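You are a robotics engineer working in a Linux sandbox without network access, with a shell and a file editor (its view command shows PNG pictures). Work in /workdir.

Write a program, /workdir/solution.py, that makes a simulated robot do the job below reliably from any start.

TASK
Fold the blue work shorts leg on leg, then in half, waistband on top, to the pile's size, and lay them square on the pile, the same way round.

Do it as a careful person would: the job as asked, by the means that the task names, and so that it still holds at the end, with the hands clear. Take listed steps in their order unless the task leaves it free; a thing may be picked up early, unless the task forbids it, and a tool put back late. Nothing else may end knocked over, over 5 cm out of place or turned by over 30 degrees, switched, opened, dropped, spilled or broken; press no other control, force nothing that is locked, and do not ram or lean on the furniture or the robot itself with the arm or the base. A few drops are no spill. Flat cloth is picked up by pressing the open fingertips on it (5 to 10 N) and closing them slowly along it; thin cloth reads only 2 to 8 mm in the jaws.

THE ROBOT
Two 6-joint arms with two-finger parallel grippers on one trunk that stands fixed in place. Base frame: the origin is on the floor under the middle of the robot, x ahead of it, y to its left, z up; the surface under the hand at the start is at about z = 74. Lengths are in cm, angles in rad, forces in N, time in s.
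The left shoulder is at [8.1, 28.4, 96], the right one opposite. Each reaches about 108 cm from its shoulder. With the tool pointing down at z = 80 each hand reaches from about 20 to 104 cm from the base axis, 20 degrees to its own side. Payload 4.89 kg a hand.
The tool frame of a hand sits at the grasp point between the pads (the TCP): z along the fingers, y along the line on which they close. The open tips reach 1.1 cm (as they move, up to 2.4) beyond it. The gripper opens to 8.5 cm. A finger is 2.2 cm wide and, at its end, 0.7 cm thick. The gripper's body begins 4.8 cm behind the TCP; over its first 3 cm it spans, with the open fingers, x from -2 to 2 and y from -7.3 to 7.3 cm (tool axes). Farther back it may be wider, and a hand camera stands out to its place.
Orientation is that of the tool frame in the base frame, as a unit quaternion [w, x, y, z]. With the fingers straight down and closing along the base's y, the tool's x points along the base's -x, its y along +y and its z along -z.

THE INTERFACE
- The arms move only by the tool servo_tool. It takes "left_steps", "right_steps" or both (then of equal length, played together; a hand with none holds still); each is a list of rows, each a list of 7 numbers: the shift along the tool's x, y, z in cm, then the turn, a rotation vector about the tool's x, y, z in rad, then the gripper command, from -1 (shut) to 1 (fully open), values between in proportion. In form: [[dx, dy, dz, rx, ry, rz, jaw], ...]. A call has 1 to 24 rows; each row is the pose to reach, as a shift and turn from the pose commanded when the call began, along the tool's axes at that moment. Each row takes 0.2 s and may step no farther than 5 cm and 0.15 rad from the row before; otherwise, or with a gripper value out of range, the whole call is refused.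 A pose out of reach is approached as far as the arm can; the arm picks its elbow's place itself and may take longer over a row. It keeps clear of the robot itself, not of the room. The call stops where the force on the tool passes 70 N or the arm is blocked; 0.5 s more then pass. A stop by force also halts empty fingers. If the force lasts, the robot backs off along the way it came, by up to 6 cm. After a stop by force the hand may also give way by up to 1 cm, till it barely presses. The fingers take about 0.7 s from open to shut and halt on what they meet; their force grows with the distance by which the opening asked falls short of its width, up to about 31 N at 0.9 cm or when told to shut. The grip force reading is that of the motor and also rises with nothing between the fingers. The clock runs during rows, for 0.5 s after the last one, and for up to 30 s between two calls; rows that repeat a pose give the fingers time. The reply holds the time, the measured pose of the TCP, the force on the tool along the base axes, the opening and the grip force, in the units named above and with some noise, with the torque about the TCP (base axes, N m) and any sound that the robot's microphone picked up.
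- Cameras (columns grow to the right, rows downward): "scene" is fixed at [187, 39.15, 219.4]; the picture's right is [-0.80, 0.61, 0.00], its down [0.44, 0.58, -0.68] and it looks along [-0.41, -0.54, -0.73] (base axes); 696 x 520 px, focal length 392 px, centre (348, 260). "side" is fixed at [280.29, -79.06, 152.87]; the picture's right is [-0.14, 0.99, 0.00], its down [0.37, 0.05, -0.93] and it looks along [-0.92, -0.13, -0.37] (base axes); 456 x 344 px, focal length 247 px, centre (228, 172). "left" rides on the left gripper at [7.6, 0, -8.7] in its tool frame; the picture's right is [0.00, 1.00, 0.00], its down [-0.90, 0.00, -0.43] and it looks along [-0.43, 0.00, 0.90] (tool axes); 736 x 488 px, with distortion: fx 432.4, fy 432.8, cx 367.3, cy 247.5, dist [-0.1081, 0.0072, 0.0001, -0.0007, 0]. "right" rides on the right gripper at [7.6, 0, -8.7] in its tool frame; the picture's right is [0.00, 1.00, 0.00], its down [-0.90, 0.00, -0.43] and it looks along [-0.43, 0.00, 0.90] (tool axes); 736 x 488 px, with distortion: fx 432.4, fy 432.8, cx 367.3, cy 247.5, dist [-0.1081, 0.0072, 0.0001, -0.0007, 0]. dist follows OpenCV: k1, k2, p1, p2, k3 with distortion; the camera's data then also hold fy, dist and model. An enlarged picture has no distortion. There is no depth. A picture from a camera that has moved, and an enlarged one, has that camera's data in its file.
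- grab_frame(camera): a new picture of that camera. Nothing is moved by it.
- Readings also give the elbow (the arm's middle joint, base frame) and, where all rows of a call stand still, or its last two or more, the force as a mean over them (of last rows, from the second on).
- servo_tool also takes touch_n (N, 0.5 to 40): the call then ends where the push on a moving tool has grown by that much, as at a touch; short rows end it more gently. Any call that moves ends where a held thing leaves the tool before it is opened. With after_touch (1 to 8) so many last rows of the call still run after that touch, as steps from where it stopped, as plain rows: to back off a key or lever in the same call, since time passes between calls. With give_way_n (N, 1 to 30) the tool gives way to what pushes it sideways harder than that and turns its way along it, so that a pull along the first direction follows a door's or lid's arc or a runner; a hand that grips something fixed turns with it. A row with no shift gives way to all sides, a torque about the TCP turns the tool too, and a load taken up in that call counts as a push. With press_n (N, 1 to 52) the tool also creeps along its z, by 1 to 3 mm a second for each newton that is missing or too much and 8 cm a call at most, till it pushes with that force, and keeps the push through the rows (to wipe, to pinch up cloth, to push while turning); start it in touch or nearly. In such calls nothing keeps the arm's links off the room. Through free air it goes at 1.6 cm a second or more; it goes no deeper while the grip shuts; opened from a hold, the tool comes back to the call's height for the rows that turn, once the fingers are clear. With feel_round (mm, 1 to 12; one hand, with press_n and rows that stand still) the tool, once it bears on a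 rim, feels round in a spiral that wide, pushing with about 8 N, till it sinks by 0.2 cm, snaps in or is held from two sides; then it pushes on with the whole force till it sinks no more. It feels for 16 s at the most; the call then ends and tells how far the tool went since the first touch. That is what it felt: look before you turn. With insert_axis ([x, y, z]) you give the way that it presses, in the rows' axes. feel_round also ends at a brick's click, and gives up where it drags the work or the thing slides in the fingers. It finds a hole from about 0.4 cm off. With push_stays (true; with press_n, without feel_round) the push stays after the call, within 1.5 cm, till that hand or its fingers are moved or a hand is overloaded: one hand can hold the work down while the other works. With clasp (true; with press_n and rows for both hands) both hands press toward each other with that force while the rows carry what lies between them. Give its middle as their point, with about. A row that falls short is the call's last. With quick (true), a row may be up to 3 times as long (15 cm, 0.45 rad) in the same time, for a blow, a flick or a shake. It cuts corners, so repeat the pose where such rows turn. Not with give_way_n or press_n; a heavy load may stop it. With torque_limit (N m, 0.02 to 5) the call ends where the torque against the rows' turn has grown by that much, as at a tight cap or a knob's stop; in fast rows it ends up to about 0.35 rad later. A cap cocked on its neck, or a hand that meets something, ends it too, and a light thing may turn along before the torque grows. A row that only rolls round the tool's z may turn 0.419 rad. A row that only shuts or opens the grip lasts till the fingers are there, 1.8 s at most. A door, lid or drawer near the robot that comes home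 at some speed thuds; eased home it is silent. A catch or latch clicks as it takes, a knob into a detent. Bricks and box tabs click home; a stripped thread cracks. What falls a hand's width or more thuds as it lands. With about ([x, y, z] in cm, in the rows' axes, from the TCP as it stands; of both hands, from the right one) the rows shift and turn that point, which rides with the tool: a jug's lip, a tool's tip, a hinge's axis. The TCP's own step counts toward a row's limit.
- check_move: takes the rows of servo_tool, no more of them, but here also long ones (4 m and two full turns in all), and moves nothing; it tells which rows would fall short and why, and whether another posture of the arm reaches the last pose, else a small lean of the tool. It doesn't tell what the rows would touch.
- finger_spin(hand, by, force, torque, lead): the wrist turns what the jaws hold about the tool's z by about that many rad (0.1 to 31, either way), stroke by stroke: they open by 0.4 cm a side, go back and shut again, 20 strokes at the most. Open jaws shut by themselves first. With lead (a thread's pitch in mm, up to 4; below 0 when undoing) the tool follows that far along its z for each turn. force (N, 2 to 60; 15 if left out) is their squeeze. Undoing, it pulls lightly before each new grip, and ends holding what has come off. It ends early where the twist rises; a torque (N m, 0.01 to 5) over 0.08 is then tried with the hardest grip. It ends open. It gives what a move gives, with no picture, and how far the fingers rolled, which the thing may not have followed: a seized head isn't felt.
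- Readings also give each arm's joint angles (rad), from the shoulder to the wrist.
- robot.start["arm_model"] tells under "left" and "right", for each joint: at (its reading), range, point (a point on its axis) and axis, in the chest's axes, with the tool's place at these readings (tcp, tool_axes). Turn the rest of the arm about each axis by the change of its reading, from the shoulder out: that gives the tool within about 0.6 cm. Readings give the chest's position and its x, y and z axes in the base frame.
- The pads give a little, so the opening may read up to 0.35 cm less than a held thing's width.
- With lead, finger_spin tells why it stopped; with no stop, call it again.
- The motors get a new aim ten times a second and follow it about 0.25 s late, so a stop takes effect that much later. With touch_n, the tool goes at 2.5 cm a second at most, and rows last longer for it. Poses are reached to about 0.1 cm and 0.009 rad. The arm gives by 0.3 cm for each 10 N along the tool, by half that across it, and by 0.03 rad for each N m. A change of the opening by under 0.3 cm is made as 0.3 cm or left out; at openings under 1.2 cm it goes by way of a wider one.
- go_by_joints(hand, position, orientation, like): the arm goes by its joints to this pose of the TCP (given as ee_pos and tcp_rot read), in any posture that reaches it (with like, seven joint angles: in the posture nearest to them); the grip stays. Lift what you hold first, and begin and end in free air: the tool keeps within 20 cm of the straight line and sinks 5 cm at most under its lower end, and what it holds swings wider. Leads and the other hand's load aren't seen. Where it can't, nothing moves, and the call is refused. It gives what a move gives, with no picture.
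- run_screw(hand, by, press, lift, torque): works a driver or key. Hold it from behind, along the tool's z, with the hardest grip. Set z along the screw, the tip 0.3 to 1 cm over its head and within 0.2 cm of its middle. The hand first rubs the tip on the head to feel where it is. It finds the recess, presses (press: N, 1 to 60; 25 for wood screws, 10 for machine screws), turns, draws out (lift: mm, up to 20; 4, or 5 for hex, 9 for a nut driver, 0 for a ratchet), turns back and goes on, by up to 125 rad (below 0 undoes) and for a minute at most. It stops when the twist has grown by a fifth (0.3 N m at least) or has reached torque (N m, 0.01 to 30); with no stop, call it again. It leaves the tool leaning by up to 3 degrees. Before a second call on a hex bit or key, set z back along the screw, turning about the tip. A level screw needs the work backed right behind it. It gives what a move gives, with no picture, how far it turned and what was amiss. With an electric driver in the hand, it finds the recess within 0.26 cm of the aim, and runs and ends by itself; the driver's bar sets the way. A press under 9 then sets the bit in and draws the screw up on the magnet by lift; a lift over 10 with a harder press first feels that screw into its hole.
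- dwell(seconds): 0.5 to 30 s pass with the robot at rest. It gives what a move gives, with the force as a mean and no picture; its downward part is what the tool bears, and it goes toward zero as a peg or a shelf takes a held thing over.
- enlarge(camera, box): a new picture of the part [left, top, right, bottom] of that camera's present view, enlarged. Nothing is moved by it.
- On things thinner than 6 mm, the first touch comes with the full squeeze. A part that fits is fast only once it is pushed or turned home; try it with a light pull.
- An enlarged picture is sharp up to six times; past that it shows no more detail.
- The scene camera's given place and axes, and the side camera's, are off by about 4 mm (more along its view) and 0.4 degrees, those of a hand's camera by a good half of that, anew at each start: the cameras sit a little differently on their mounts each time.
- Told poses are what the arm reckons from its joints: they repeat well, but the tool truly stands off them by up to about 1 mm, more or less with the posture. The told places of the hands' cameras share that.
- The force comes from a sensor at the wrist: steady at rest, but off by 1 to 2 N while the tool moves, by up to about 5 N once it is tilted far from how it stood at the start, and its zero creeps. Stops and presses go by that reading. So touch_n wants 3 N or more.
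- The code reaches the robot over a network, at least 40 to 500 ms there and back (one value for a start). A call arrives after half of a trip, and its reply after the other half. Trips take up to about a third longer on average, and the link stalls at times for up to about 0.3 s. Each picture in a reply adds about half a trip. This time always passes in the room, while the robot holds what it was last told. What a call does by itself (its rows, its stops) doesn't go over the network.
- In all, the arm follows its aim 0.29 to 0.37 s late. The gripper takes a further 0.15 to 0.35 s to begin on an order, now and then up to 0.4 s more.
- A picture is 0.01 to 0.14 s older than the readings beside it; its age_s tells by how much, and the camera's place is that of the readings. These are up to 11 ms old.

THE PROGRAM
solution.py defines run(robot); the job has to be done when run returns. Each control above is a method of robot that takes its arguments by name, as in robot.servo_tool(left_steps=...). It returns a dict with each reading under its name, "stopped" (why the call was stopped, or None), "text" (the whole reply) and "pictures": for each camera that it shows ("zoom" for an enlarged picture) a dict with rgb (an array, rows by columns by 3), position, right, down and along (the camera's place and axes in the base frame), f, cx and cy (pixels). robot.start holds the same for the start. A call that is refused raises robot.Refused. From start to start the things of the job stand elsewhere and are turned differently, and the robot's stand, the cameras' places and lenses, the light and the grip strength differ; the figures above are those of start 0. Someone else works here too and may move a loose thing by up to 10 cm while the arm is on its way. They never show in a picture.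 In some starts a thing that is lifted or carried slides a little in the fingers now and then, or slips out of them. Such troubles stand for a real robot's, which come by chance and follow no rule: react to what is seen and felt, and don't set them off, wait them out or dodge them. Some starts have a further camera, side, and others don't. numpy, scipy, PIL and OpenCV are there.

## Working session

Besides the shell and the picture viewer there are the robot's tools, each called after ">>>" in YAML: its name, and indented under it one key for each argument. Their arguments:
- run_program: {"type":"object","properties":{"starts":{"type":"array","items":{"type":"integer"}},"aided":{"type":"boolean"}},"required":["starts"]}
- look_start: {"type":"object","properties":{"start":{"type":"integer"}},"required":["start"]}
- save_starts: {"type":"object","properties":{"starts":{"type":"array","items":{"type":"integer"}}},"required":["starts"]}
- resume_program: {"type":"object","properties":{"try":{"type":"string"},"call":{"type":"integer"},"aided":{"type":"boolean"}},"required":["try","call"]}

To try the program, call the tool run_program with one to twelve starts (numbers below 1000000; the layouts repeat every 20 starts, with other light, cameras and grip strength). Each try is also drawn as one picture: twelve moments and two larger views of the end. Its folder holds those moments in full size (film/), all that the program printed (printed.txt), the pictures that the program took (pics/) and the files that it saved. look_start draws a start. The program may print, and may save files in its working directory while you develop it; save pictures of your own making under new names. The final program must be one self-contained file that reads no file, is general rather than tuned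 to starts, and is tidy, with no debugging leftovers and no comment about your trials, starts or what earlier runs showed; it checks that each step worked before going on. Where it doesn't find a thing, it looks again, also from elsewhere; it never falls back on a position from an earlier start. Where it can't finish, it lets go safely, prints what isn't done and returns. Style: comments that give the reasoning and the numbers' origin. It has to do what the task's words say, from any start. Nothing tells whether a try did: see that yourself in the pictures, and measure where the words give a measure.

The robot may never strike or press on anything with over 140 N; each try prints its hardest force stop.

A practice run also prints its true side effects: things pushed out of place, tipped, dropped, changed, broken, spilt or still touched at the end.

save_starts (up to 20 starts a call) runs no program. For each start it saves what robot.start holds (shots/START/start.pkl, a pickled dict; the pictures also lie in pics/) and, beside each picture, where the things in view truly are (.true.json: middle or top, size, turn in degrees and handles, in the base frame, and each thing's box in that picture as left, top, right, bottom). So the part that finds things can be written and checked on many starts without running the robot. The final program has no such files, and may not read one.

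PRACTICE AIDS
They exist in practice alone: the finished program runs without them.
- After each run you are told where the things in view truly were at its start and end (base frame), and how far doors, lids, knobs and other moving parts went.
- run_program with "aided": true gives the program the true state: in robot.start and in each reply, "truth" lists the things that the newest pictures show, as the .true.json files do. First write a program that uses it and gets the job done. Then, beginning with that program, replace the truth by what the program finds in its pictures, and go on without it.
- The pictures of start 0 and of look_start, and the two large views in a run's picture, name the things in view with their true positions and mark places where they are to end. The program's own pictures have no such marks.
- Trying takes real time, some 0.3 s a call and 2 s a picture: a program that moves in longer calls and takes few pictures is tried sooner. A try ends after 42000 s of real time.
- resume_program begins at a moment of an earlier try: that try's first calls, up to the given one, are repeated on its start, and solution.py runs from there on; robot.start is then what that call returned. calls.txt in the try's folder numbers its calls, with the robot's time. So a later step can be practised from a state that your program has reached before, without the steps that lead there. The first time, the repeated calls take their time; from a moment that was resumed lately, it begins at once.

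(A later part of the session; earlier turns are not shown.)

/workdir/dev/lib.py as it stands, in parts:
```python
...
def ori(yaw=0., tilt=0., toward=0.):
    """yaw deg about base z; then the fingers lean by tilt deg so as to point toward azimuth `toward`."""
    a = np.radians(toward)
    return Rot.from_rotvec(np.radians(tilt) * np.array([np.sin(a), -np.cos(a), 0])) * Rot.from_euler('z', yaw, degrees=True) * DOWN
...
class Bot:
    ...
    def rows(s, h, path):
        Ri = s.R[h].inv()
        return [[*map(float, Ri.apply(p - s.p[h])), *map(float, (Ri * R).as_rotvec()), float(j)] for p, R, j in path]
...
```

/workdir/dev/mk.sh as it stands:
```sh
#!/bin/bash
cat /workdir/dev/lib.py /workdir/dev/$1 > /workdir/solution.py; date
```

View /workdir/dev/a.png

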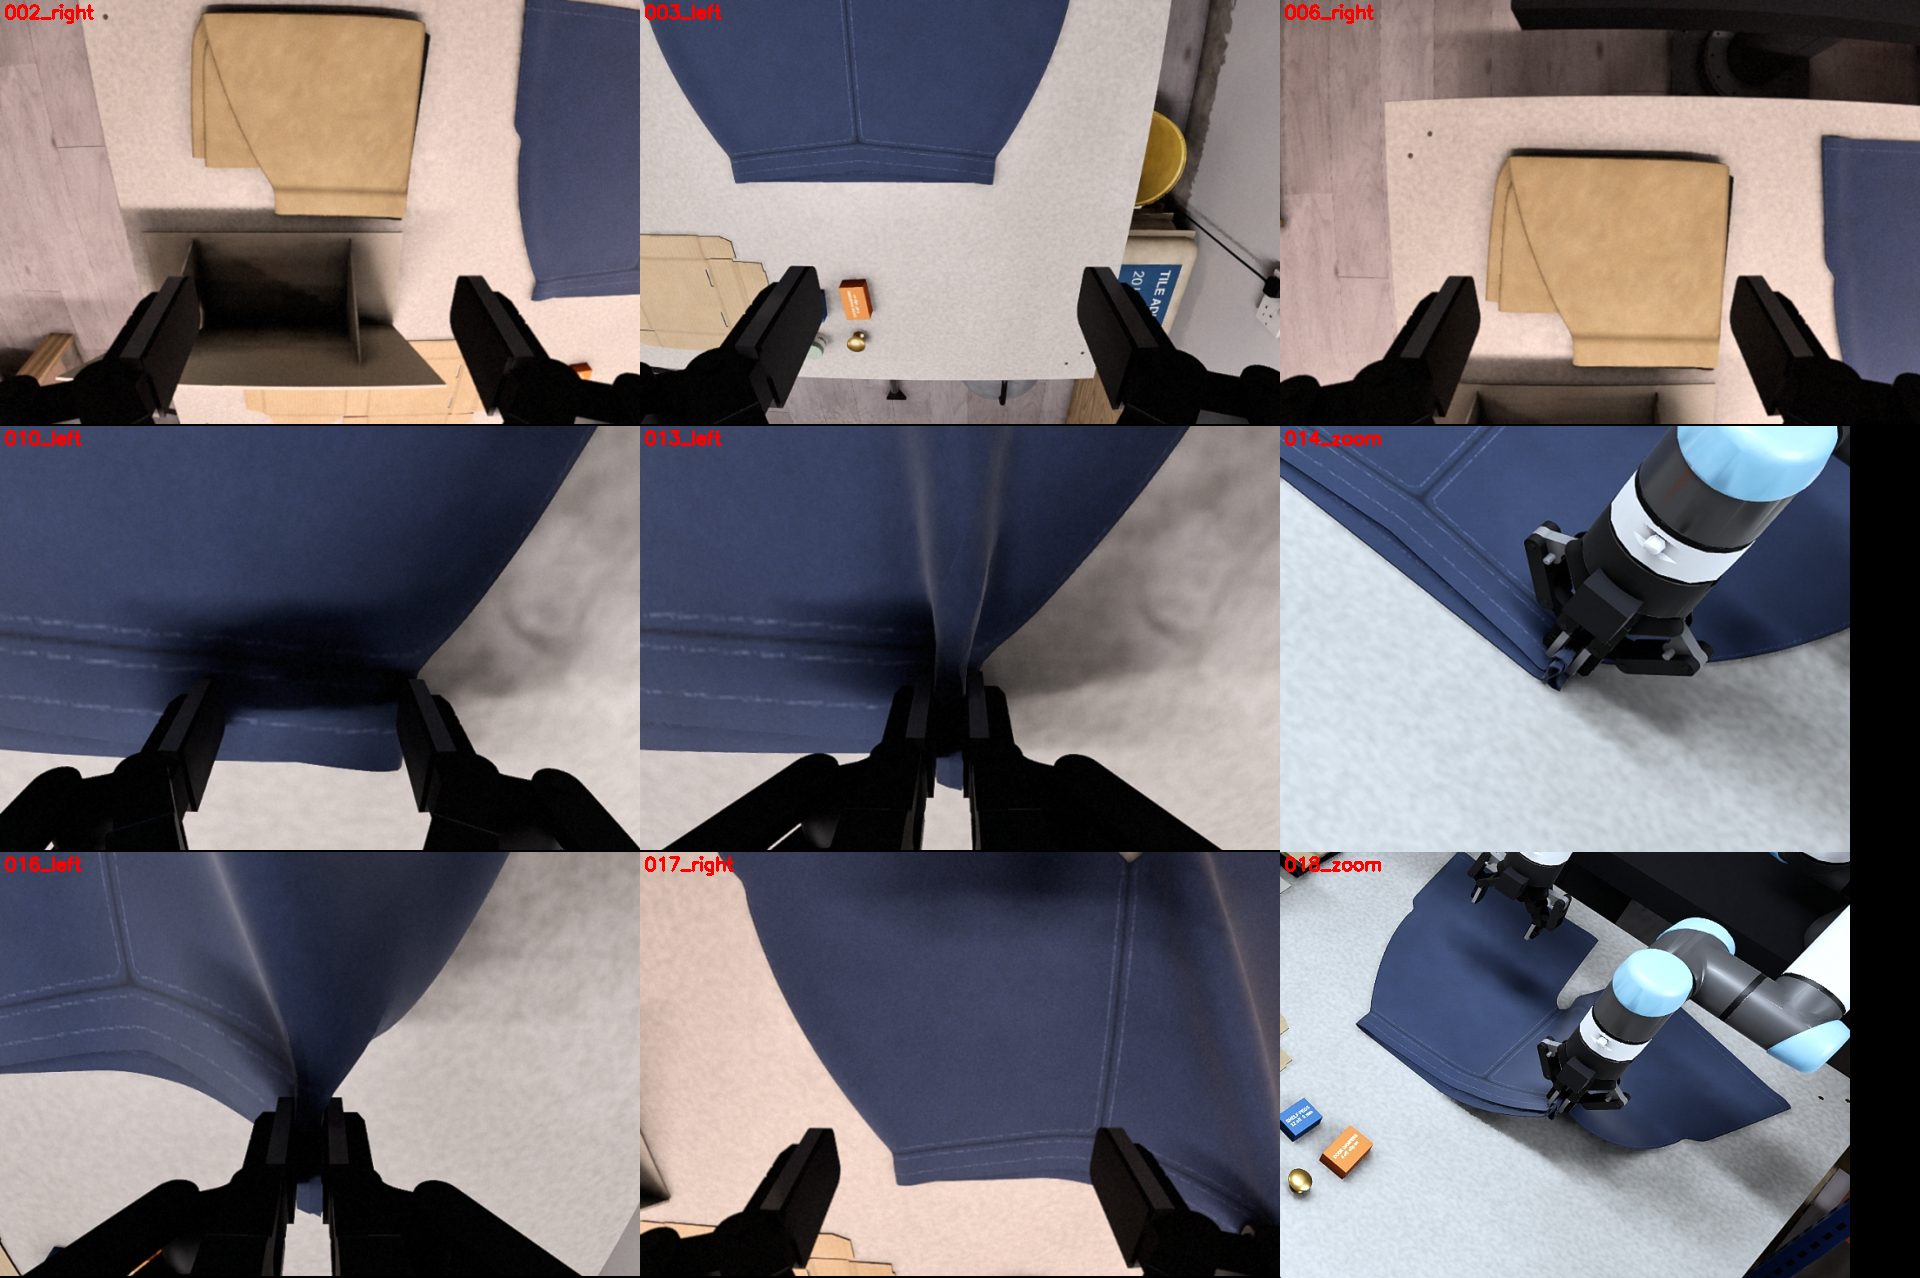

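```bash
cd /workdir; which gcc g++ cc clang tcc rustc go; cat > dev/kin.py <<'E'
import numpy as np, pickle, sys
sys.path.insert(0,'/workdir/dev')
from lib import *
M=pickle.load(open('/workdir/shots/0/start.pkl','rb'))['arm_model']
J=[0,1,3,4,5,6]
def rv(a,t):
    K=np.array([[0,-a[2],a[1]],[a[2],0,-a[0]],[-a[1],a[0],0]]); return np.eye(3)+np.sin(t)*K+(1-np.cos(t))*K@K
def fk(h,q):
    m=M[h]; R=np.eye(3); t=np.array([0,0,96.]); pts=[];ax=[]
    for k,i in enumerate(J):
        a=np.array(m['axis'][i]); a/=np.linalg.norm(a); c=np.array(m['point'][i])
        pts.append(R@c+t); ax.append(R@a)
        Ri=rv(a,q[k]-m['at'][i]); t=t+R@(c-Ri@c); R=R@Ri
    return R@np.array(m['tcp'])+t, R@np.array(m['tool_axes']).T, np.array(pts), np.array(ax)
def q0(h): return np.array([M[h]['at'][i] for i in J])
def ik(h,p,R,q=None,it=40):
    q=q0(h) if q is None else q.copy(); Rm=R.as_matrix(); rg=np.array([M[h]['range'][i] for i in J])
    for _ in range(it):
        P,Rc,pts,ax=fk(h,q); e=np.r_[p-P,30*Rot.from_matrix(Rm@Rc.T).as_rotvec()]
        if np.linalg.norm(e)<.02: break
        Jm=np.vstack([np.cross(ax,P-pts).T,30*ax.T]); d=Jm.T@np.linalg.solve(Jm@Jm.T+2*np.eye(6),e)
        q=np.clip(q+d*min(1,.3/np.abs(d).max()),rg[:,0],rg[:,1])
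    return q,np.linalg.norm(e)
def caps(h,q):
    P,R,p,a=fk(h,q); off=p[1]-p[0]; n=off/np.linalg.norm(off); z=R[:,2]
    w3=P-24.2*z
    return {'base':(p[0]-[0,0,16],p[0]+[0,0,2],6.5),'sh':(p[0],p[1],6.5),'up':(p[1],p[2]+13.1*n,5.5),'el':(p[2]+13.1*n,p[2],6.),'fore':(p[2],p[3],4.3),
      'w1':(p[3]-1*n,p[4],4.3),'w2':(p[4]-.15*(w3-p[4]),w3,4.3),'tool':(w3-2*z,P-9*z,4.5),'grip':(P-7*z-4*R[:,1],P-7*z+4*R[:,1],3),'cam':(P+R@[7.6,0,-9.5],P+R@[5,0,-10.5],2.5)}
T=np.linspace(0,1,12)[:,None]
def dist(a,b):
    A=a[0]+(a[1]-a[0])*T; d=b[1]-b[0]; t=np.clip((A-b[0])@d/(d@d),0,1)[:,None]
    return np.linalg.norm(A-b[0]-t*d,axis=1).min()-a[2]-b[2]
def clear(ql,qr):
    L,R=caps('left',ql),caps('right',qr)
    c=[(dist(a,b),'L'+i+'-R'+j) for i,a in L.items() for j,b in R.items()]
    for s,C in (('L',L),('R',R)):
        c+=[(dist(C[i],C[j]),s+i+'-'+j) for i in('w2','tool','grip','cam') for j in('base','sh','up')]
        c+=[(dist(C[i],C['fore'])+2,s+i+'-fore') for i in('tool','grip','cam')]
    return min(c)
def trace(pairs,verbose=True):
    ql,qr=None,None; out=[]
    for (pl,Rl),(pr,Rr) in pairs:
        ql,el=ik('left',np.array(pl,float),Rl,ql); qr,er=ik('right',np.array(pr,float),Rr,qr); c=clear(ql,qr)
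        out.append((el,er,c,ql,qr))
        if verbose: print(np.round(pl,0),np.round(pr,0),f'err {el:.1f} {er:.1f} clr {c[0]:.1f} {c[1]}',np.round(ql,1),np.round(qr,1))
    return out
if __name__=='__main__':
    for hx,y0 in ((25,0),(22,6),(30,16),(38,4)):
      for lean,end in ((0,0),(0,35),(20,35),(-20,35)):
        pairs=[]
        for a in np.linspace(0,np.pi,9):
            rx=Rot.from_euler('x',end*a/np.pi,degrees=True)
            pairs.append((([hx+3,y0+27*np.cos(a),77+.7*27*np.sin(a)],rx*ori(0,lean,180)),([hx+46,y0+15*np.cos(a),77+.7*15*np.sin(a)],rx*ori())))
        o=trace(pairs,False)
        print(hx,y0,lean,end,'err',[round(float(max(x[0],x[1])),1) for x in o],'clr',[round(float(x[2][0])) for x in o],min(x[2] for x in o)[1])
E
python3 dev/kin.py
```

```text
25 0 0 0 err [0.0, 0.0, 0.0, 0.0, 0.0, 0.0, 0.0, 0.0, 0.0] clr [2, 6, 9, 9, 8, 2, -2, 0, 3] Ltool-Rup
25 0 0 35 err [0.0, 0.0, 0.0, 0.0, 0.0, 0.0, 0.0, 0.0, 0.0] clr [2, 7, 9, 9, 4, -3, -4, -5, -1] Lw2-Rup
25 0 20 35 err [0.0, 0.0, 0.0, 0.0, 0.0, 0.0, 0.0, 0.0, 0.0] clr [9, 9, 9, 9, 7, 4, 0, 1, 5] Lw2-Rup
25 0 -20 35 err [10.2, 0.0, 0.0, 0.0, 0.0, 0.0, 0.0, 0.0, 0.0] clr [0, 0, 9, 9, 5, -4, -8, -9, -5] Lw2-Rup
22 6 0 0 err [6.9, 0.0, 0.0, 0.0, 0.0, 0.0, 0.0, 0.0, 0.0] clr [0, 1, 6, 9, 9, 5, 0, 0, 3] Lw2-up
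22 6 0 35 err [6.9, 0.0, 0.0, 0.0, 0.0, 0.0, 0.0, 0.0, 0.0] clr [0, 2, 8, 9, 7, 0, -3, -4, -3] Lw1-Rup
22 6 20 35 err [0.0, 0.0, 0.0, 0.0, 0.0, 0.0, 0.0, 0.0, 0.0] clr [5, 6, 9, 9, 9, 5, 2, 1, 3] Lw2-Rup
22 6 -20 35 err [9.6, 7.8, 0.0, 0.0, 0.0, 0.0, 0.0, 0.0, 0.0] clr [-5, 0, 4, 9, 8, 0, -8, -7, -6] Ltool-Rup
30 16 0 0 err [43.3, 41.9, 34.1, 21.0, 0.0, 0.0, 0.0, 0.0, 0.0] clr [2, 6, 9, 9, 9, 7, 1, 1, 4] Ltool-Rel
30 16 0 35 err [43.3, 35.5, 22.4, 0.0, 0.0, 0.0, 0.0, 0.0, 0.0] clr [2, 6, 9, 9, 9, 2, -2, 0, 2] Ltool-Rup
30 16 20 35 err [43.3, 35.5, 22.4, 0.0, 0.0, 0.0, 0.0, 0.0, 0.0] clr [9, 9, 9, 9, 9, 6, 3, 3, 5] Lw2-Rup
30 16 -20 35 err [43.3, 35.5, 22.4, 0.0, 0.0, 0.0, 0.0, 0.0, 0.0] clr [0, 0, 3, 9, 8, 5, -2, -3, 1] Ltool-Rup
38 4 0 0 err [34.5, 33.3, 27.0, 15.7, 0.0, 0.0, 0.0, 0.0, 0.0] clr [9, 9, 9, 9, 7, 1, -5, -2, 3] Ltool-Rel
38 4 0 35 err [34.5, 28.3, 16.7, 0.0, 0.0, 0.0, 0.0, 0.0, 0.0] clr [9, 9, 9, 9, 4, -5, -4, -4, 1] Ltool-Rel
38 4 20 35 err [34.5, 28.3, 16.7, 0.0, 0.0, 0.0, 0.0, 0.0, 0.0] clr [9, 9, 9, 9, 8, 2, -2, 0, 4] Lw2-Rel
38 4 -20 35 err [34.5, 28.3, 16.7, 0.0, 0.0, 0.0, 0.0, 0.0, 0.0] clr [4, 7, 9, 9, 5, -4, -7, -5, -1] Ltool-Rupwhich: no gcc in (/usr/local/sbin:/usr/local/bin:/usr/sbin:/usr/bin:/sbin:/bin)
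which: no g++ in (/usr/local/sbin:/usr/local/bin:/usr/sbin:/usr/bin:/sbin:/bin)
which: no cc in (/usr/local/sbin:/usr/local/bin:/usr/sbin:/usr/bin:/sbin:/bin)
which: no clang in (/usr/local/sbin:/usr/local/bin:/usr/sbin:/usr/bin:/sbin:/bin)
which: no tcc in (/usr/local/sbin:/usr/local/bin:/usr/sbin:/usr/bin:/sbin:/bin)
which: no rustc in (/usr/local/sbin:/usr/local/bin:/usr/sbin:/usr/bin:/sbin:/bin)
which: no go in (/usr/local/sbin:/usr/local/bin:/usr/sbin:/usr/bin:/sbin:/bin)
```

```bash
cd /workdir; cat > dev/k2.py <<'E'
from kin import *
def margin(h,q): return q[2]  # elbow bend
for hx,y0 in ((25,0),(22,7),(30,16),(33,16),(38,4)):
  for lh,lw,eh,ew in ((0,0,0,0),(0,0,35,35),(15,15,35,25),(15,25,40,30),(25,25,40,30),(-15,25,40,30)):
    pairs=[]
    for a in np.linspace(0,np.pi,13):
        rh=Rot.from_euler('x',eh*min(1,a/np.pi*1.5),degrees=True); rw=Rot.from_euler('x',ew*a/np.pi,degrees=True)
        k=np.sin(a)**1.3*.65
        pairs.append((([hx+46,y0+16*np.cos(a),77+k*16],rw*ori(0,lw,0)),([hx+3,y0+28*np.cos(a),77+k*28],rh*ori(0,lh,180))))
    o=trace(pairs,False)
    print(hx,y0,lh,lw,eh,ew,'err',round(max(x[0] for x in o),1),round(max(x[1] for x in o),1),'elb',round(min(x[3][2] for x in o),2),round(min(x[4][2] for x in o),2),round(max(x[4][2] for x in o),2),'clr',[round(float(x[2][0])) for x in o],min(x[2] for x in o)[1])
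E
cd dev; time python3 k2.py
```

```text
25 0 0 0 0 0 err 0.0 0.0 elb 0.73 1.41 2.82 clr [3, 2, 0, -1, 0, 3, 8, 9, 9, 9, 7, 3, 1] Lup-Rtool
25 0 0 0 35 35 err 31.5 4.1 elb 0.03 1.41 2.86 clr [3, 2, 1, 2, 5, 9, 9, 9, 7, 3, 0, 0, 0] Rw2-up
25 0 15 15 35 25 err 0.0 0.0 elb 0.53 1.32 2.72 clr [7, 7, 7, 8, 9, 9, 9, 9, 9, 6, 4, 5, 5] Rcam-sh
25 0 15 25 40 30 err 0.0 0.0 elb 0.68 1.32 2.72 clr [5, 5, 6, 9, 9, 9, 8, 8, 8, 5, 3, 5, 5] Rcam-sh
25 0 25 25 40 30 err 0.0 0.0 elb 0.68 1.24 2.59 clr [2, 2, 3, 6, 7, 8, 8, 8, 8, 8, 6, 7, 7] Lfore-Rtool
25 0 -15 25 40 30 err 0.0 11.9 elb 0.68 1.47 2.86 clr [0, -2, -1, 2, 7, 9, 8, 6, 0, -1, -3, -3, -2] Rcam-sh
22 7 0 0 0 0 err 0.0 0.0 elb 1.11 1.16 2.76 clr [0, -1, -2, -3, -3, 1, 6, 9, 9, 9, 9, 5, 3] Lup-Rtool
22 7 0 0 35 35 err 0.0 9.6 elb 0.45 1.16 2.86 clr [0, 0, -1, -1, 2, 8, 9, 9, 8, 3, 0, 0, 0] Lup-Rtool
22 7 15 15 35 25 err 0.0 0.0 elb 1.01 1.07 2.8 clr [4, 4, 5, 5, 7, 9, 9, 9, 9, 9, 5, 3, 2] Rw2-up
22 7 15 25 40 30 err 0.0 0.0 elb 1.1 1.07 2.8 clr [4, 4, 4, 5, 7, 9, 9, 8, 8, 8, 4, 3, 2] Rw2-up
22 7 25 25 40 30 err 0.0 0.0 elb 1.1 1.0 2.67 clr [1, 1, 2, 5, 7, 7, 9, 8, 8, 8, 6, 6, 7] Lfore-Rtool
22 7 -15 25 40 30 err 0.0 9.3 elb 1.1 1.22 2.86 clr [-3, -3, -5, -3, 3, 9, 9, 8, 2, 0, 0, -5, -6] Rtool-sh
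30 16 0 0 0 0 err 0.0 0.0 elb 1.05 0.49 2.43 clr [3, 1, -2, -3, -3, -3, 0, 4, 9, 9, 9, 9, 9] Lup-Rw2
30 16 0 0 35 35 err 0.0 0.0 elb 0.49 0.49 2.69 clr [3, 1, 0, 0, -1, 2, 7, 9, 9, 9, 8, 7, 6] Lup-Rtool
30 16 15 15 35 25 err 0.0 0.0 elb 1.03 0.14 2.52 clr [3, 2, 1, 3, 7, 8, 9, 9, 9, 9, 8, 8, 8] Lfore-Rtool
30 16 15 25 40 30 err 0.0 0.0 elb 1.14 0.14 2.54 clr [1, 0, 0, 2, 6, 9, 9, 9, 8, 8, 8, 8, 7] Lfore-Rtool
30 16 25 25 40 30 err 0.0 11.1 elb 1.14 0.03 2.41 clr [-1, -3, -2, 1, 5, 7, 8, 8, 8, 8, 8, 8, 7] Lfore-Rtool
30 16 -15 25 40 30 err 0.0 0.0 elb 1.14 0.64 2.82 clr [1, -1, -2, -3, -2, 4, 9, 9, 8, 8, 4, 1, 2] Lup-Rtool
33 16 0 0 0 0 err 0.0 0.0 elb 0.91 0.38 2.38 clr [4, 2, -1, -3, -3, -3, -1, 3, 8, 9, 9, 9, 9] Lel-Rtool
33 16 0 0 35 35 err 0.0 0.0 elb 0.11 0.38 2.62 clr [4, 2, 0, 0, -1, 1, 6, 9, 9, 9, 8, 8, 8] Lup-Rtool
33 16 15 15 35 25 err 0.0 7.9 elb 0.9 0.03 2.45 clr [5, 1, 1, 2, 6, 8, 9, 9, 9, 9, 8, 8, 8] Lfore-Rtool
33 16 15 25 40 30 err 0.0 7.9 elb 1.03 0.03 2.46 clr [2, -1, -1, 2, 6, 9, 9, 9, 8, 8, 8, 8, 7] Lfore-Rtool
33 16 25 25 40 30 err 0.0 17.9 elb 1.03 0.03 2.33 clr [2, -2, -3, 0, 5, 7, 8, 8, 8, 8, 8, 8, 7] Lfore-Rtool
33 16 -15 25 40 30 err 0.0 0.0 elb 1.03 0.58 2.75 clr [2, 1, -1, -2, -2, 4, 9, 9, 8, 8, 6, 4, 4] Lup-Rtool
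38 4 0 0 0 0 err 16.4 0.0 elb 0.03 1.04 2.46 clr [3, 1, -1, -4, -5, -1, 4, 9, 9, 9, 9, 9, 9] Lel-Rtool
38 4 0 0 35 35 err 90.0 0.0 elb 0.03 1.04 2.58 clr [3, 2, 0, -3, -1, 3, 3, 7, 9, 9, 2, -1, -4] Ltool-fore
38 4 15 15 35 25 err 21.1 0.0 elb 0.03 0.87 2.38 clr [2, 1, 2, 5, 8, 9, 9, 9, 9, 9, 8, 8, 8] Lfore-Rtool
38 4 15 25 40 30 err 10.3 0.0 elb 0.03 0.87 2.38 clr [0, 0, 1, 5, 9, 9, 9, 8, 8, 8, 8, 8, 7] Lfore-Rtool
38 4 25 25 40 30 err 10.3 0.0 elb 0.03 0.73 2.24 clr [-2, -2, 0, 4, 7, 7, 8, 8, 8, 8, 8, 8, 7] Lfore-Rtool
38 4 -15 25 40 30 err 10.3 0.0 elb 0.03 1.16 2.76 clr [4, 3, 1, 0, 3, 8, 9, 8, 8, 7, 5, 3, 3] Lup-Rtool
real	0m2.077s
user	0m2.250s
sys	0m0.020s
```

```bash
cd /workdir; cat > dev/k3.py <<'E'
from kin import *
def ry(d): return Rot.from_euler('y',d,degrees=True)
for px,py in ((38.6,-53),(41.3,-56.5),(46.1,-51),(49.7,-43.8),(54,-52)):
  for tl,tr,yr,endl,endr in ((30,0,90,0,0),(45,0,90,0,0),(55,0,90,0,0),(45,20,-90,0,0),(45,30,-90,0,30),(45,0,90,20,20),(55,0,90,30,30)):
    n=px-13.9; pairs=[]
    Rl=ori(90,tl,-90); Rr=ori(yr,tr,90)
    pts=[(46,-15,77,0),(46,-15,108,0),(48,-35,108,0),(n+27,py+1,108,0),(n+20,py+1,98,0),(n+12,py+1,90,.5),(n+3,py+1,81,1)]
    for x,y,z,k in pts:
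        pairs.append((([x,y+11,z],ry(-endl*k)*Rl),([x,y-10,z],ry(-endr*k)*Rr)))
    o=trace(pairs,False)
    print(px,py,tl,tr,yr,endl,endr,'err',round(max(x[0] for x in o),1),round(max(x[1] for x in o),1),'elb',round(min(x[3][2] for x in o),2),round(min(x[4][2] for x in o),2),round(max(x[4][2] for x in o),2),'clr',[round(float(x[2][0])) for x in o],min(x[2] for x in o)[1], np.round(o[-1][3],1),np.round(o[-1][4],1))
E
cd dev; time python3 k3.py
```

```text
38.6 -53 30 0 90 0 0 err 0.0 0.0 elb 0.46 1.75 2.69 clr [9, 9, 9, 9, 9, 6, -1] Ltool-Rsh [1.1 0.9 1.3 2.7 1.3 2.7] [-1.2 -0.1  2.7  2.6  1.6 -2.8]
38.6 -53 45 0 90 0 0 err 0.0 0.0 elb 0.84 1.75 2.69 clr [8, 8, 9, 9, 9, 6, 0] Lcam-Rsh [1.1 0.9 1.5 3.1 1.2 2.8] [-1.2 -0.1  2.7  2.6  1.6 -2.8]
38.6 -53 55 0 90 0 0 err 0.0 0.0 elb 0.97 1.75 2.69 clr [8, 8, 8, 9, 9, 6, 0] Lcam-Rsh [1.  1.  1.5 3.4 1.1 2.8] [-1.2 -0.1  2.7  2.6  1.6 -2.8]
38.6 -53 45 20 -90 0 0 err 0.0 0.0 elb 0.84 1.62 2.5 clr [8, 8, 9, 9, 9, 5, 0] Lcam-Rsh [1.1 0.9 1.5 3.1 1.2 2.8] [-1.3  0.   2.5  2.2  1.5  0.3]
38.6 -53 45 30 -90 0 30 err 0.0 0.0 elb 0.84 1.56 2.53 clr [8, 8, 9, 9, 9, 4, 0] Lcam-Rsh [1.1 0.9 1.5 3.1 1.2 2.8] [-1.6  0.1  2.5  2.   1.2 -0.3]
38.6 -53 45 0 90 20 20 err 0.0 2.6 elb 0.84 1.75 2.84 clr [8, 8, 9, 9, 9, 4, -3] Lcam-Rsh [1.1 1.  1.5 3.3 1.5 2.6] [-1.6 -0.2  2.8  2.6  1.2 -3.1]
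38.6 -53 55 0 90 30 30 err 0.0 9.4 elb 0.97 1.75 2.86 clr [8, 8, 8, 9, 9, 4, 0] Rw2-up [1.1 1.1 1.5 3.6 1.5 2.5] [-1.8 -0.3  2.9  2.5  1.1 -3.1]
41.3 -56.5 30 0 90 0 0 err 14.7 0.0 elb 0.03 1.65 2.58 clr [9, 9, 9, 9, 9, 9, 1] Ltool-Rsh [1.1 1.  1.2 2.6 1.3 2.7] [-1.2  0.   2.6  2.6  1.6 -2.7]
41.3 -56.5 45 0 90 0 0 err 0.0 0.0 elb 0.52 1.65 2.58 clr [8, 8, 9, 9, 9, 9, 2] Ltool-Rsh [1.  1.  1.3 3.  1.2 2.8] [-1.2  0.   2.6  2.6  1.6 -2.7]
41.3 -56.5 55 0 90 0 0 err 0.0 0.0 elb 0.71 1.65 2.58 clr [8, 8, 8, 9, 9, 9, 3] Ltool-Rsh [1.  1.1 1.3 3.3 1.1 2.8] [-1.2  0.   2.6  2.6  1.6 -2.7]
41.3 -56.5 45 20 -90 0 0 err 0.0 0.0 elb 0.52 1.5 2.42 clr [8, 8, 9, 9, 9, 8, 2] Ltool-Rsh [1.  1.  1.3 3.  1.2 2.8] [-1.3  0.1  2.4  2.2  1.5  0.3]
41.3 -56.5 45 30 -90 0 30 err 0.0 0.0 elb 0.52 1.43 2.44 clr [8, 8, 9, 9, 9, 7, 2] Lcam-Rsh [1.  1.  1.3 3.  1.2 2.8] [-1.6  0.2  2.4  2.   1.1 -0.3]
41.3 -56.5 45 0 90 20 20 err 0.0 0.0 elb 0.52 1.65 2.73 clr [8, 8, 9, 9, 9, 8, -1] Lcam-Rsh [1.1 1.  1.3 3.2 1.5 2.6] [-1.5 -0.1  2.7  2.7  1.2 -3. ]
41.3 -56.5 55 0 90 30 30 err 0.0 4.2 elb 0.71 1.65 2.8 clr [8, 8, 8, 9, 9, 7, -2] Lcam-Rsh [1.1 1.1 1.4 3.5 1.5 2.5] [-1.6 -0.   2.8  2.7  1.  -3.1]
46.1 -51 30 0 90 0 0 err 4.2 0.0 elb 0.03 1.59 2.56 clr [9, 9, 9, 9, 9, 9, 7] Lgrip-Rsh [1.  0.9 1.3 2.7 1.3 2.6] [-1.   0.   2.6  2.6  1.6 -2.5]
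46.1 -51 45 0 90 0 0 err 0.0 0.0 elb 0.65 1.59 2.56 clr [8, 8, 9, 9, 9, 9, 8] Lgrip-Rsh [1.  1.  1.4 3.1 1.1 2.7] [-1.   0.   2.6  2.6  1.6 -2.5]
46.1 -51 55 0 90 0 0 err 0.0 0.0 elb 0.81 1.59 2.56 clr [8, 8, 8, 8, 9, 9, 8] Ltool-fore [0.9 1.  1.5 3.3 1.1 2.7] [-1.   0.   2.6  2.6  1.6 -2.5]
46.1 -51 45 20 -90 0 0 err 0.0 0.0 elb 0.65 1.47 2.42 clr [8, 8, 9, 9, 9, 9, 7] Lgrip-Rsh [1.  1.  1.4 3.1 1.1 2.7] [-1.1  0.1  2.4  2.2  1.4  0.5]
46.1 -51 45 30 -90 0 30 err 0.0 0.0 elb 0.65 1.41 2.51 clr [8, 8, 9, 9, 9, 9, 7] Lgrip-Rsh [1.  1.  1.4 3.1 1.1 2.7] [-1.4  0.1  2.5  2.1  1.  -0.1]
46.1 -51 45 0 90 20 20 err 0.0 0.0 elb 0.65 1.59 2.77 clr [8, 8, 9, 9, 9, 9, 3] Rw2-up [1.  1.  1.5 3.3 1.4 2.5] [-1.2 -0.   2.8  2.9  1.2 -2.8]
46.1 -51 55 0 90 30 30 err 0.0 0.0 elb 0.81 1.59 2.86 clr [8, 8, 8, 8, 9, 9, 0] Rw2-up [1.  1.1 1.5 3.6 1.4 2.4] [-1.4 -0.   2.9  3.   1.1 -2.9]
49.7 -43.8 30 0 90 0 0 err 0.0 0.0 elb 0.5 1.54 2.56 clr [9, 9, 9, 9, 9, 9, 9] Ltool-fore [0.9 0.8 1.5 2.8 1.3 2.5] [-0.7  0.   2.6  2.6  1.6 -2.3]
49.7 -43.8 45 0 90 0 0 err 0.0 0.0 elb 0.85 1.54 2.56 clr [8, 8, 9, 9, 9, 9, 9] Ltool-fore [0.8 0.9 1.6 3.1 1.1 2.6] [-0.7  0.   2.6  2.6  1.6 -2.3]
49.7 -43.8 55 0 90 0 0 err 0.0 0.0 elb 0.98 1.54 2.56 clr [8, 8, 8, 8, 8, 8, 8] Ltool-fore [0.8 0.9 1.7 3.4 1.  2.6] [-0.7  0.   2.6  2.6  1.6 -2.3]
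49.7 -43.8 45 20 -90 0 0 err 0.0 0.0 elb 0.85 1.46 2.45 clr [8, 8, 9, 9, 9, 9, 9] Ltool-fore [0.8 0.9 1.6 3.1 1.1 2.6] [-0.9  0.1  2.4  2.2  1.4  0.7]
49.7 -43.8 45 30 -90 0 30 err 0.0 0.0 elb 0.85 1.43 2.63 clr [8, 8, 9, 9, 9, 9, 8] Rw2-up [0.8 0.9 1.6 3.1 1.1 2.6] [-1.2  0.1  2.6  2.3  1.   0.1]
49.7 -43.8 45 0 90 20 20 err 0.0 0.0 elb 0.85 1.54 2.79 clr [8, 8, 9, 9, 9, 9, 2] Rw2-up [0.9 0.9 1.7 3.4 1.3 2.4] [-0.9  0.   2.8  3.   1.3 -2.5]
49.7 -43.8 55 0 90 30 30 err 0.0 3.1 elb 0.98 1.54 2.86 clr [8, 8, 8, 8, 8, 8, 0] Rw2-sh [0.9 1.  1.7 3.7 1.3 2.4] [-1.1  0.1  2.9  3.3  1.1 -2.6]
54 -52 30 0 90 0 0 err 31.1 0.0 elb 0.03 1.35 2.37 clr [9, 9, 9, 9, 9, 9, 9] Ltool-fore [0.9 1.  1.1 2.6 1.3 2.6] [-0.8  0.2  2.4  2.6  1.6 -2.4]
54 -52 45 0 90 0 0 err 11.6 0.0 elb 0.03 1.35 2.37 clr [8, 8, 9, 9, 9, 9, 9] Ltool-fore [0.9 1.  1.3 3.  1.1 2.6] [-0.8  0.2  2.4  2.6  1.6 -2.4]
54 -52 55 0 90 0 0 err 0.0 0.0 elb 0.28 1.35 2.37 clr [8, 8, 8, 8, 8, 9, 8] Ltool-fore [0.8 1.1 1.3 3.2 1.  2.7] [-0.8  0.2  2.4  2.6  1.6 -2.4]
54 -52 45 20 -90 0 0 err 11.6 0.0 elb 0.03 1.23 2.42 clr [8, 8, 9, 9, 9, 9, 9] Ltool-fore [0.9 1.  1.3 3.  1.1 2.6] [-0.9  0.2  2.2  2.2  1.4  0.6]
54 -52 45 30 -90 0 30 err 11.6 0.0 elb 0.03 1.16 2.44 clr [8, 8, 9, 9, 9, 9, 9] Ltool-fore [0.9 1.  1.3 3.  1.1 2.6] [-1.2  0.2  2.4  2.2  0.9  0.1]
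54 -52 45 0 90 20 20 err 11.6 0.0 elb 0.03 1.35 2.58 clr [8, 8, 9, 9, 9, 9, 9] Ltool-fore [0.9 1.  1.3 3.2 1.3 2.5] [-1.   0.2  2.6  2.9  1.3 -2.5]
54 -52 55 0 90 30 30 err 0.0 0.0 elb 0.28 1.35 2.68 clr [8, 8, 8, 8, 8, 9, 6] Rw2-up [0.9 1.1 1.4 3.5 1.3 2.4] [-1.1  0.2  2.7  3.2  1.1 -2.6]
real	0m1.936s
user	0m2.084s
sys	0m0.028s
```

```bash
cd /workdir; cat > dev/e2.py <<'E'
def ry(d): return Rot.from_euler('y',d,degrees=True)
def rx(d): return Rot.from_euler('x',d,degrees=True)
def run(robot):
    b = Bot(robot); b.cams = robot.start['pictures']; log=[]
    def chk(tag,pairs):
        t0=time.time()
        rep=robot.check_move(**{h + '_steps': b.rows(h, [(np.array(w[k][0], float), w[k][1], 0) for w in pairs]) for k,h in enumerate(('left','right'))})
        print(tag, round(time.time()-t0,1), {k:v for k,v in rep.items() if k not in ('pictures',)} if not log else rep['text'], flush=True); log.append((tag,pairs,rep['text']))
    for hx,y0,lh,lw,eh,ew in ((25,0,0,0,0,0),(25,0,15,15,35,25),(25,0,25,25,40,30),(22,7,0,0,35,35),(22,7,15,15,35,25),(30,16,0,0,0,0),(30,16,0,0,35,35),(30,16,15,15,35,25),(33,16,8,5,40,30),(38,4,15,25,40,10)):
        pairs=[]
        for a in np.linspace(0,np.pi,13):
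            rh=rx(eh*min(1,a/np.pi*1.5)); rw=rx(ew*a/np.pi); k=np.sin(a)**1.3*.65
            pairs.append((([hx+46,y0+16*np.cos(a),77+k*16],rw*ori(0,lw,0)),([hx+3,y0+28*np.cos(a),77+k*28],rh*ori(0,lh,180))))
        pairs=[(([hx+46,y0+16,90],pairs[0][0][1]),([hx+10,y0,85],pairs[0][1][1])),(([hx+46,y0+16,80],pairs[0][0][1]),([hx+3,y0+20,80],pairs[0][1][1]))]+pairs
        chk((hx,y0,lh,lw,eh,ew),pairs)
    for px,py in ((38.6,-53),(41.3,-56.5)):
      for tl,tr,yr,endl,endr in ((30,0,90,0,0),(45,0,90,0,0),(55,0,90,0,0),(45,30,-90,0,30),(45,0,90,20,20),(45,20,-90,30,30)):
        n=px-13.9; pairs=[]
        Rl=ori(90,tl,-90); Rr=ori(yr,tr,90)
        pts=[(46,-15,77,0),(46,-15,108,0),(48,-35,108,0),(n+27,py+1,108,0),(n+20,py+1,98,0),(n+12,py+1,90,.5),(n+7,py+1,85,.8),(n+5,py+1,83,1),(n+3,py+1,81,1),(n+1,py+1,81,1),(n-1,py+1,81,1),(n-3,py+1,81,1)]
        for x,y,z,k in pts:
            pairs.append((([x,y+11,z],ry(-endl*k)*Rl),([x,y-10,z],ry(-endr*k)*Rr)))
        chk((px,py,tl,tr,yr,endl,endr),pairs)
    pickle.dump([(t,[[(np.array(p),R.as_quat()) for p,R in w] for w in ps],x) for t,ps,x in log],open('chk.pkl','wb'))
E
dev/mk.sh e2.py
```

```text
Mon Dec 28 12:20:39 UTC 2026
```

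>>> run_program:
  starts: [1]
  aided: true

```text
start 1: the program ran to its end; ended at 2 s after 22 calls; force stops 0; side effects: none; picture: runs/003_start1/film.png
truly, at the start (base frame, cm): blue work shorts middle [48.8, 0.0, 74.3], its own corners (two of the hem, then the upper outer ends) [[25.0, 31.7, 74.7], [25.0, -31.7, 74.7], [73.0, -19.8, 74.7], [72.9, 19.5, 75.1]], the middle of its top edge [73.0, 0.0, 74.2], 100% lying open; folded beige shorts middle [38.6, -53.0, 76.4], turned -89.0 degrees; folded black shorts middle [37.8, -53.2, 74.8], turned -91.0 degrees; orange packet middle [94.5, 2.5, 75.2], turned -176.0 degrees
truly, at the end (base frame, cm): blue work shorts middle [48.8, 0.0, 74.3], its own corners (two of the hem, then the upper outer ends) [[25.0, 31.7, 74.7], [25.0, -31.7, 74.7], [73.0, -19.8, 74.7], [72.9, 19.5, 75.1]], the middle of its top edge [73.0, 0.0, 74.2], 100% lying open; folded beige shorts middle [38.6, -53.0, 76.4], turned -89.0 degrees; folded black shorts middle [37.8, -53.2, 74.8], turned -91.0 degrees; orange packet middle [94.5, 2.5, 75.2], turned -176.0 degrees
 5.2 cm and 0.122 rad; no clear posture reaches the last pose from here; it does with the tool turned by [0.192, 0.367, -0.314] rad about the base axes)
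right hand would fall short: row 8, 9 (row 8: the arm would meet the other arm; short by 2.6 cm and 0.105 rad; another posture of the arm reaches the last pose)
(41.3, -56.5, 30, 0, 90, 0, 0) 1.1 left hand would fall short: row 4, 9, 10, 11 (row 4: joint 3 at its end (1 is at the shoulder); short by 2.1 cm and 0.0 rad; another posture of the arm reaches the last pose)
right hand would fall short: row 10, 11 (row 10: the arm would meet the other arm; short by 0.8 cm and 0.0 rad; another posture of the arm reaches the last pose)
(41.3, -56.5, 45, 0, 90, 0, 0) 1.2 left hand would fall short: row 10, 11 (row 10: the arm would meet the other arm; short by 1.5 cm and 0.0 rad; another posture of the arm reaches the last pose)
right hand would fall short: row 10, 11 (row 10: the arm would meet the other arm; short by 0.8 cm and 0.0 rad; another posture of the arm reaches the last pose)
(41.3, -56.5, 55, 0, 90, 0, 0) 1.1 left hand would fall short: row 11, 12 (row 11: the arm would meet the other arm; short by 2.0 cm and 0.0 rad; another posture of the arm reaches the last pose)
right hand would fall short: row 11, 12 (row 11: the arm would meet the other arm; short by 0.5 cm and 0.0 rad; another posture of the arm reaches the last pose)
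(41.3, -56.5, 45, 30, -90, 0, 30) 0.8 left hand would fall short: row 8, 9, 10, 11, 12 (row 8: the arm would meet the other arm; short by 1.4 cm and 0.0 rad; another posture of the arm reaches the last pose)
(41.3, -56.5, 45, 0, 90, 20, 20) 1.4 left hand would fall short: row 8, 9, 10 (row 8: the arm would meet the other arm; short by 1.4 cm and 0.035 rad; no clear posture reaches the last pose from here; it does with the tool turned by [-0.122, 0.122, -0.192] rad about the base axes)
right hand would fall short: row 9, 10, 11, 12 (row 9: the arm would meet the other arm; short by 0.5 cm and 0.0 rad; another posture of the arm reaches the last pose)
(41.3, -56.5, 45, 20, -90, 30, 30) 1.1 left hand would fall short: row 8, 9 (row 8: the arm would meet the other arm; short by 2.8 cm and 0.105 rad; no clear posture reaches the last pose from here; it does with the tool turned by [-0.087, 0.122, -0.209] rad about the base axes)
right hand would fall short: row 8, 9 (row 8: the arm would meet the other arm; short by 1.9 cm and 0.07 rad; another posture of the arm reaches the last pose)
```

```bash
cd /workdir; head -c 700 runs/003_start1/printed.txt; echo; cat > dev/k4.py <<'E'
from kin import *
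import re
for t,ps,x in pickle.load(open('/workdir/runs/003_start1/chk.pkl','rb')):
    o=trace([[(p,Rot.from_quat(q)) for p,q in w] for w in ps],False)
    print(t,[round(float(a[2][0]),1) for a in o],min(a[2] for a in o)[1])
    print('     ',re.sub(r'; (another|no clear)[^)]*|hand would fall short','',x).replace('\n',' | '))
E
cd dev; python3 k4.py
```

```text
(25, 0, 0, 0, 0, 0) 1.1 {'stopped': None, 'text': 'left hand would fall short: row 8 (row 8: the arm would meet the other arm; short by 3.1 cm and 0.0 rad; another posture of the arm reaches the last pose)\nright hand would fall short: row 5, 6, 7, 8, 15 (row 5: the arm would meet the other arm; short by 0.3 cm and 0.0 rad; no clear posture reaches the last pose from here; it does with the tool turned by [-0.262, 0.0, 0.0] rad about the base axes)', 'left hand would fall short': 'row 8 (row 8: the arm would meet the other arm; short by 3.1 cm and 0.0 rad; another posture of the arm reaches the last pose)', 'right hand would fall short': 'row 5, 6, 7, 8, 15 (row 5: the arm would meet the othe
(25, 0, 0, 0, 0, 0) [9.4, 3.4, 3.0, 1.8, -0.2, -1.2, 0.2, 3.5, 7.8, 9.4, 9.4, 9.4, 6.7, 2.9, 1.0] Lup-Rtool
      left : row 8 (row 8: the arm would meet the other arm; short by 3.1 cm and 0.0 rad) | right : row 5, 6, 7, 8, 15 (row 5: the arm would meet the other arm; short by 0.3 cm and 0.0 rad)
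(25, 0, 15, 15, 35, 25) [9.3, 9.2, 6.6, 6.6, 7.0, 8.3, 8.9, 8.8, 8.7, 8.6, 8.6, 6.1, 3.9, 4.7, 4.7] Rcam-sh
      every row is in reach
(25, 0, 25, 25, 40, 30) [9.1, 4.5, 1.9, 2.0, 3.4, 6.4, 6.7, 7.6, 8.5, 8.3, 8.1, 7.9, 6.4, 7.2, 7.3] Lfore-Rtool
      every row is in reach
(22, 7, 0, 0, 35, 35) [9.4, 0.7, -0.1, -0.2, -0.9, -1.1, 2.5, 8.0, 9.0, 8.8, 7.5, 3.3, -0.3, -0.3, -0.5] Lup-Rtool
      left : row 9 (row 9: the arm would meet the other arm; short by 4.0 cm and 0.035 rad) | right : row 5, 6, 7, 8, 9, 13, 14, 15 (row 5: the arm would meet the other arm; short by 1.7 cm and 0.017 rad)
(22, 7, 15, 15, 35, 25) [9.2, 6.1, 4.2, 4.0, 4.8, 5.2, 6.9, 8.8, 8.7, 8.6, 8.5, 8.5, 5.0, 3.5, 2.1] Rw2-up
      right : row 15 (row 15: the arm would meet the robot's body; short by 2.1 cm and 0.0 rad)
(30, 16, 0, 0, 0, 0) [9.4, 0.8, 2.9, 1.1, -1.6, -3.3, -3.0, -3.0, -0.2, 4.2, 9.2, 9.4, 9.4, 9.4, 9.4] Lup-Rw2
      left : row 10 (row 10: the arm would meet the other arm; short by 3.1 cm and 0.0 rad) | right : row 5, 6, 7, 8, 9, 10 (row 5: the arm would meet the other arm; short by 2.9 cm and 0.0 rad)
(30, 16, 0, 0, 35, 35) [9.4, 0.8, 2.9, 1.2, -0.4, -0.5, -1.3, 2.2, 7.4, 8.8, 8.7, 8.6, 8.4, 6.5, 5.9] Lup-Rtool
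      left : row 8, 9 (row 8: the arm would meet the other arm; short by 1.9 cm and 0.017 rad) | right : row 6, 7, 8 (row 6: the arm would meet the other arm; short by 0.4 cm and 0.0 rad)
(30, 16, 15, 15, 35, 25) [9.2, 4.7, 3.5, 2.1, 1.4, 2.6, 6.5, 8.2, 8.7, 8.6, 8.5, 8.5, 8.4, 8.3, 8.1] Lfore-Rtool
      every row is in reach
(33, 16, 8, 5, 40, 30) [9.3, 3.9, 5.8, 4.3, 2.7, 2.9, 3.0, 5.3, 8.7, 8.6, 8.5, 8.4, 8.4, 8.3, 8.2] Lup-Rw2
      left : row 8 (row 8: the arm would meet the other arm; short by 2.0 cm and 0.017 rad) | right : row 7, 8 (row 7: the arm would meet the other arm; short by 2.8 cm and 0.035 rad)
(38, 4, 15, 25, 40, 10) [9.3, 4.6, -0.2, 0.1, 2.2, 6.2, 8.8, 8.7, 8.6, 8.5, 8.5, 8.5, 8.6, 8.6, 8.6] Lfore-Rtool
      left : row 3 (row 3: the arm would meet the other arm; short by 0.4 cm and 0.0 rad)
(38.6, -53, 30, 0, 90, 0, 0) [8.8, 8.8, 8.9, 9.0, 9.0, 6.4, 1.4, 0.4, -1.3, -2.8, -3.7, -5.1] Lcam-Rsh
      left : row 7, 8 (row 7: the arm would meet the other arm; short by 1.8 cm and 0.0 rad) | right : row 7, 8 (row 7: the arm would meet the other arm; short by 1.2 cm and 0.0 rad)
(38.6, -53, 45, 0, 90, 0, 0) [8.3, 8.4, 8.6, 8.7, 8.8, 6.1, 1.8, 1.2, 0.5, -1.8, -3.9, -5.4] Lcam-Rsh
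      left : row 7, 8 (row 7: the arm would meet the other arm; short by 1.8 cm and 0.0 rad) | right : row 7, 8 (row 7: the arm would meet the other arm; short by 0.7 cm and 0.0 rad)
(38.6, -53, 55, 0, 90, 0, 0) [7.8, 8.2, 8.4, 8.5, 8.6, 6.1, 2.3, 2.0, 0.4, -1.7, -3.4, -4.2] Lcam-Rsh
      left : row 7, 8, 9, 10 (row 7: the arm would meet the other arm; short by 0.9 cm and 0.0 rad) | right : row 8, 10 (row 8: the arm would meet the other arm; short by 2.0 cm and 0.0 rad)
(38.6, -53, 45, 30, -90, 0, 30) [8.3, 8.4, 8.6, 8.7, 8.8, 4.3, 1.4, 1.2, 0.1, -1.1, -1.8, -2.0] Lcam-Rsh
      left : row 7, 8, 9, 10, 11, 12 (row 7: the arm would meet the other arm; short by 3.5 cm and 0.0 rad)
(38.6, -53, 45, 0, 90, 20, 20) [8.3, 8.4, 8.6, 8.7, 8.8, 4.5, 0.1, -2.9, -3.3, -3.5, -2.7, -2.1] Lcam-Rsh
      left : row 7 (row 7: the arm would meet the other arm; short by 4.4 cm and 0.07 rad) | right : row 7, 9, 10, 11, 12 (row 7: the arm would meet the other arm; short by 2.5 cm and 0.035 rad)
(38.6, -53, 45, 20, -90, 30, 30) [8.3, 8.4, 8.6, 8.7, 8.8, 3.4, -1.9, -3.6, -2.7, -2.4, -2.1, -2.0] Lcam-Rsh
      left : row 7, 8, 9 (row 7: the arm would meet the other arm; short by 5.2 cm and 0.122 rad) | right : row 8, 9 (row 8: the arm would meet the other arm; short by 2.6 cm and 0.105 rad)
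(41.3, -56.5, 30, 0, 90, 0, 0) [8.8, 8.8, 8.9, 8.9, 9.0, 9.0, 5.0, 3.0, 0.7, -1.5, -3.5, -5.3] Ltool-Rsh
      left : row 4, 9, 10, 11 (row 4: joint 3 at its end (1 is at the shoulder); short by 2.1 cm and 0.0 rad) | right : row 10, 11 (row 10: the arm would meet the other arm; short by 0.8 cm and 0.0 rad)
(41.3, -56.5, 45, 0, 90, 0, 0) [8.3, 8.4, 8.6, 8.7, 8.8, 8.8, 4.9, 3.3, 1.7, -0.1, -1.5, -2.5] Lcam-Rsh
      left : row 10, 11 (row 10: the arm would meet the other arm; short by 1.5 cm and 0.0 rad) | right : row 10, 11 (row 10: the arm would meet the other arm; short by 0.8 cm and 0.0 rad)
(41.3, -56.5, 55, 0, 90, 0, 0) [7.8, 8.2, 8.4, 8.5, 8.6, 8.7, 5.1, 4.2, 3.0, 1.5, -0.7, -2.8] Lcam-Rsh
      left : row 11, 12 (row 11: the arm would meet the other arm; short by 2.0 cm and 0.0 rad) | right : row 11, 12 (row 11: the arm would meet the other arm; short by 0.5 cm and 0.0 rad)
(41.3, -56.5, 45, 30, -90, 0, 30) [8.3, 8.4, 8.6, 8.7, 8.8, 7.2, 2.9, 2.4, 2.1, 0.1, -1.7, -3.3] Lcam-Rsh
      left : row 8, 9, 10, 11, 12 (row 8: the arm would meet the other arm; short by 1.4 cm and 0.0 rad)
(41.3, -56.5, 45, 0, 90, 20, 20) [8.3, 8.4, 8.6, 8.7, 8.8, 7.9, 2.0, 0.2, -1.0, -3.0, -4.6, -5.2] Lcam-Rsh
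      left : row 8, 9, 10 (row 8: the arm would meet the other arm; short by 1.4 cm and 0.035 rad) | right : row 9, 10, 11, 12 (row 9: the arm would meet the other arm; short by 0.5 cm and 0.0 rad)
(41.3, -56.5, 45, 20, -90, 30, 30) [8.3, 8.4, 8.6, 8.7, 8.8, 6.4, 1.0, -1.7, -2.5, -3.8, -4.4, -4.3] Lcam-Rsh
      left : row 8, 9 (row 8: the arm would meet the other arm; short by 2.8 cm and 0.105 rad) | right : row 8, 9 (row 8: the arm would meet the other arm; short by 1.9 cm and 0.07 rad)
```

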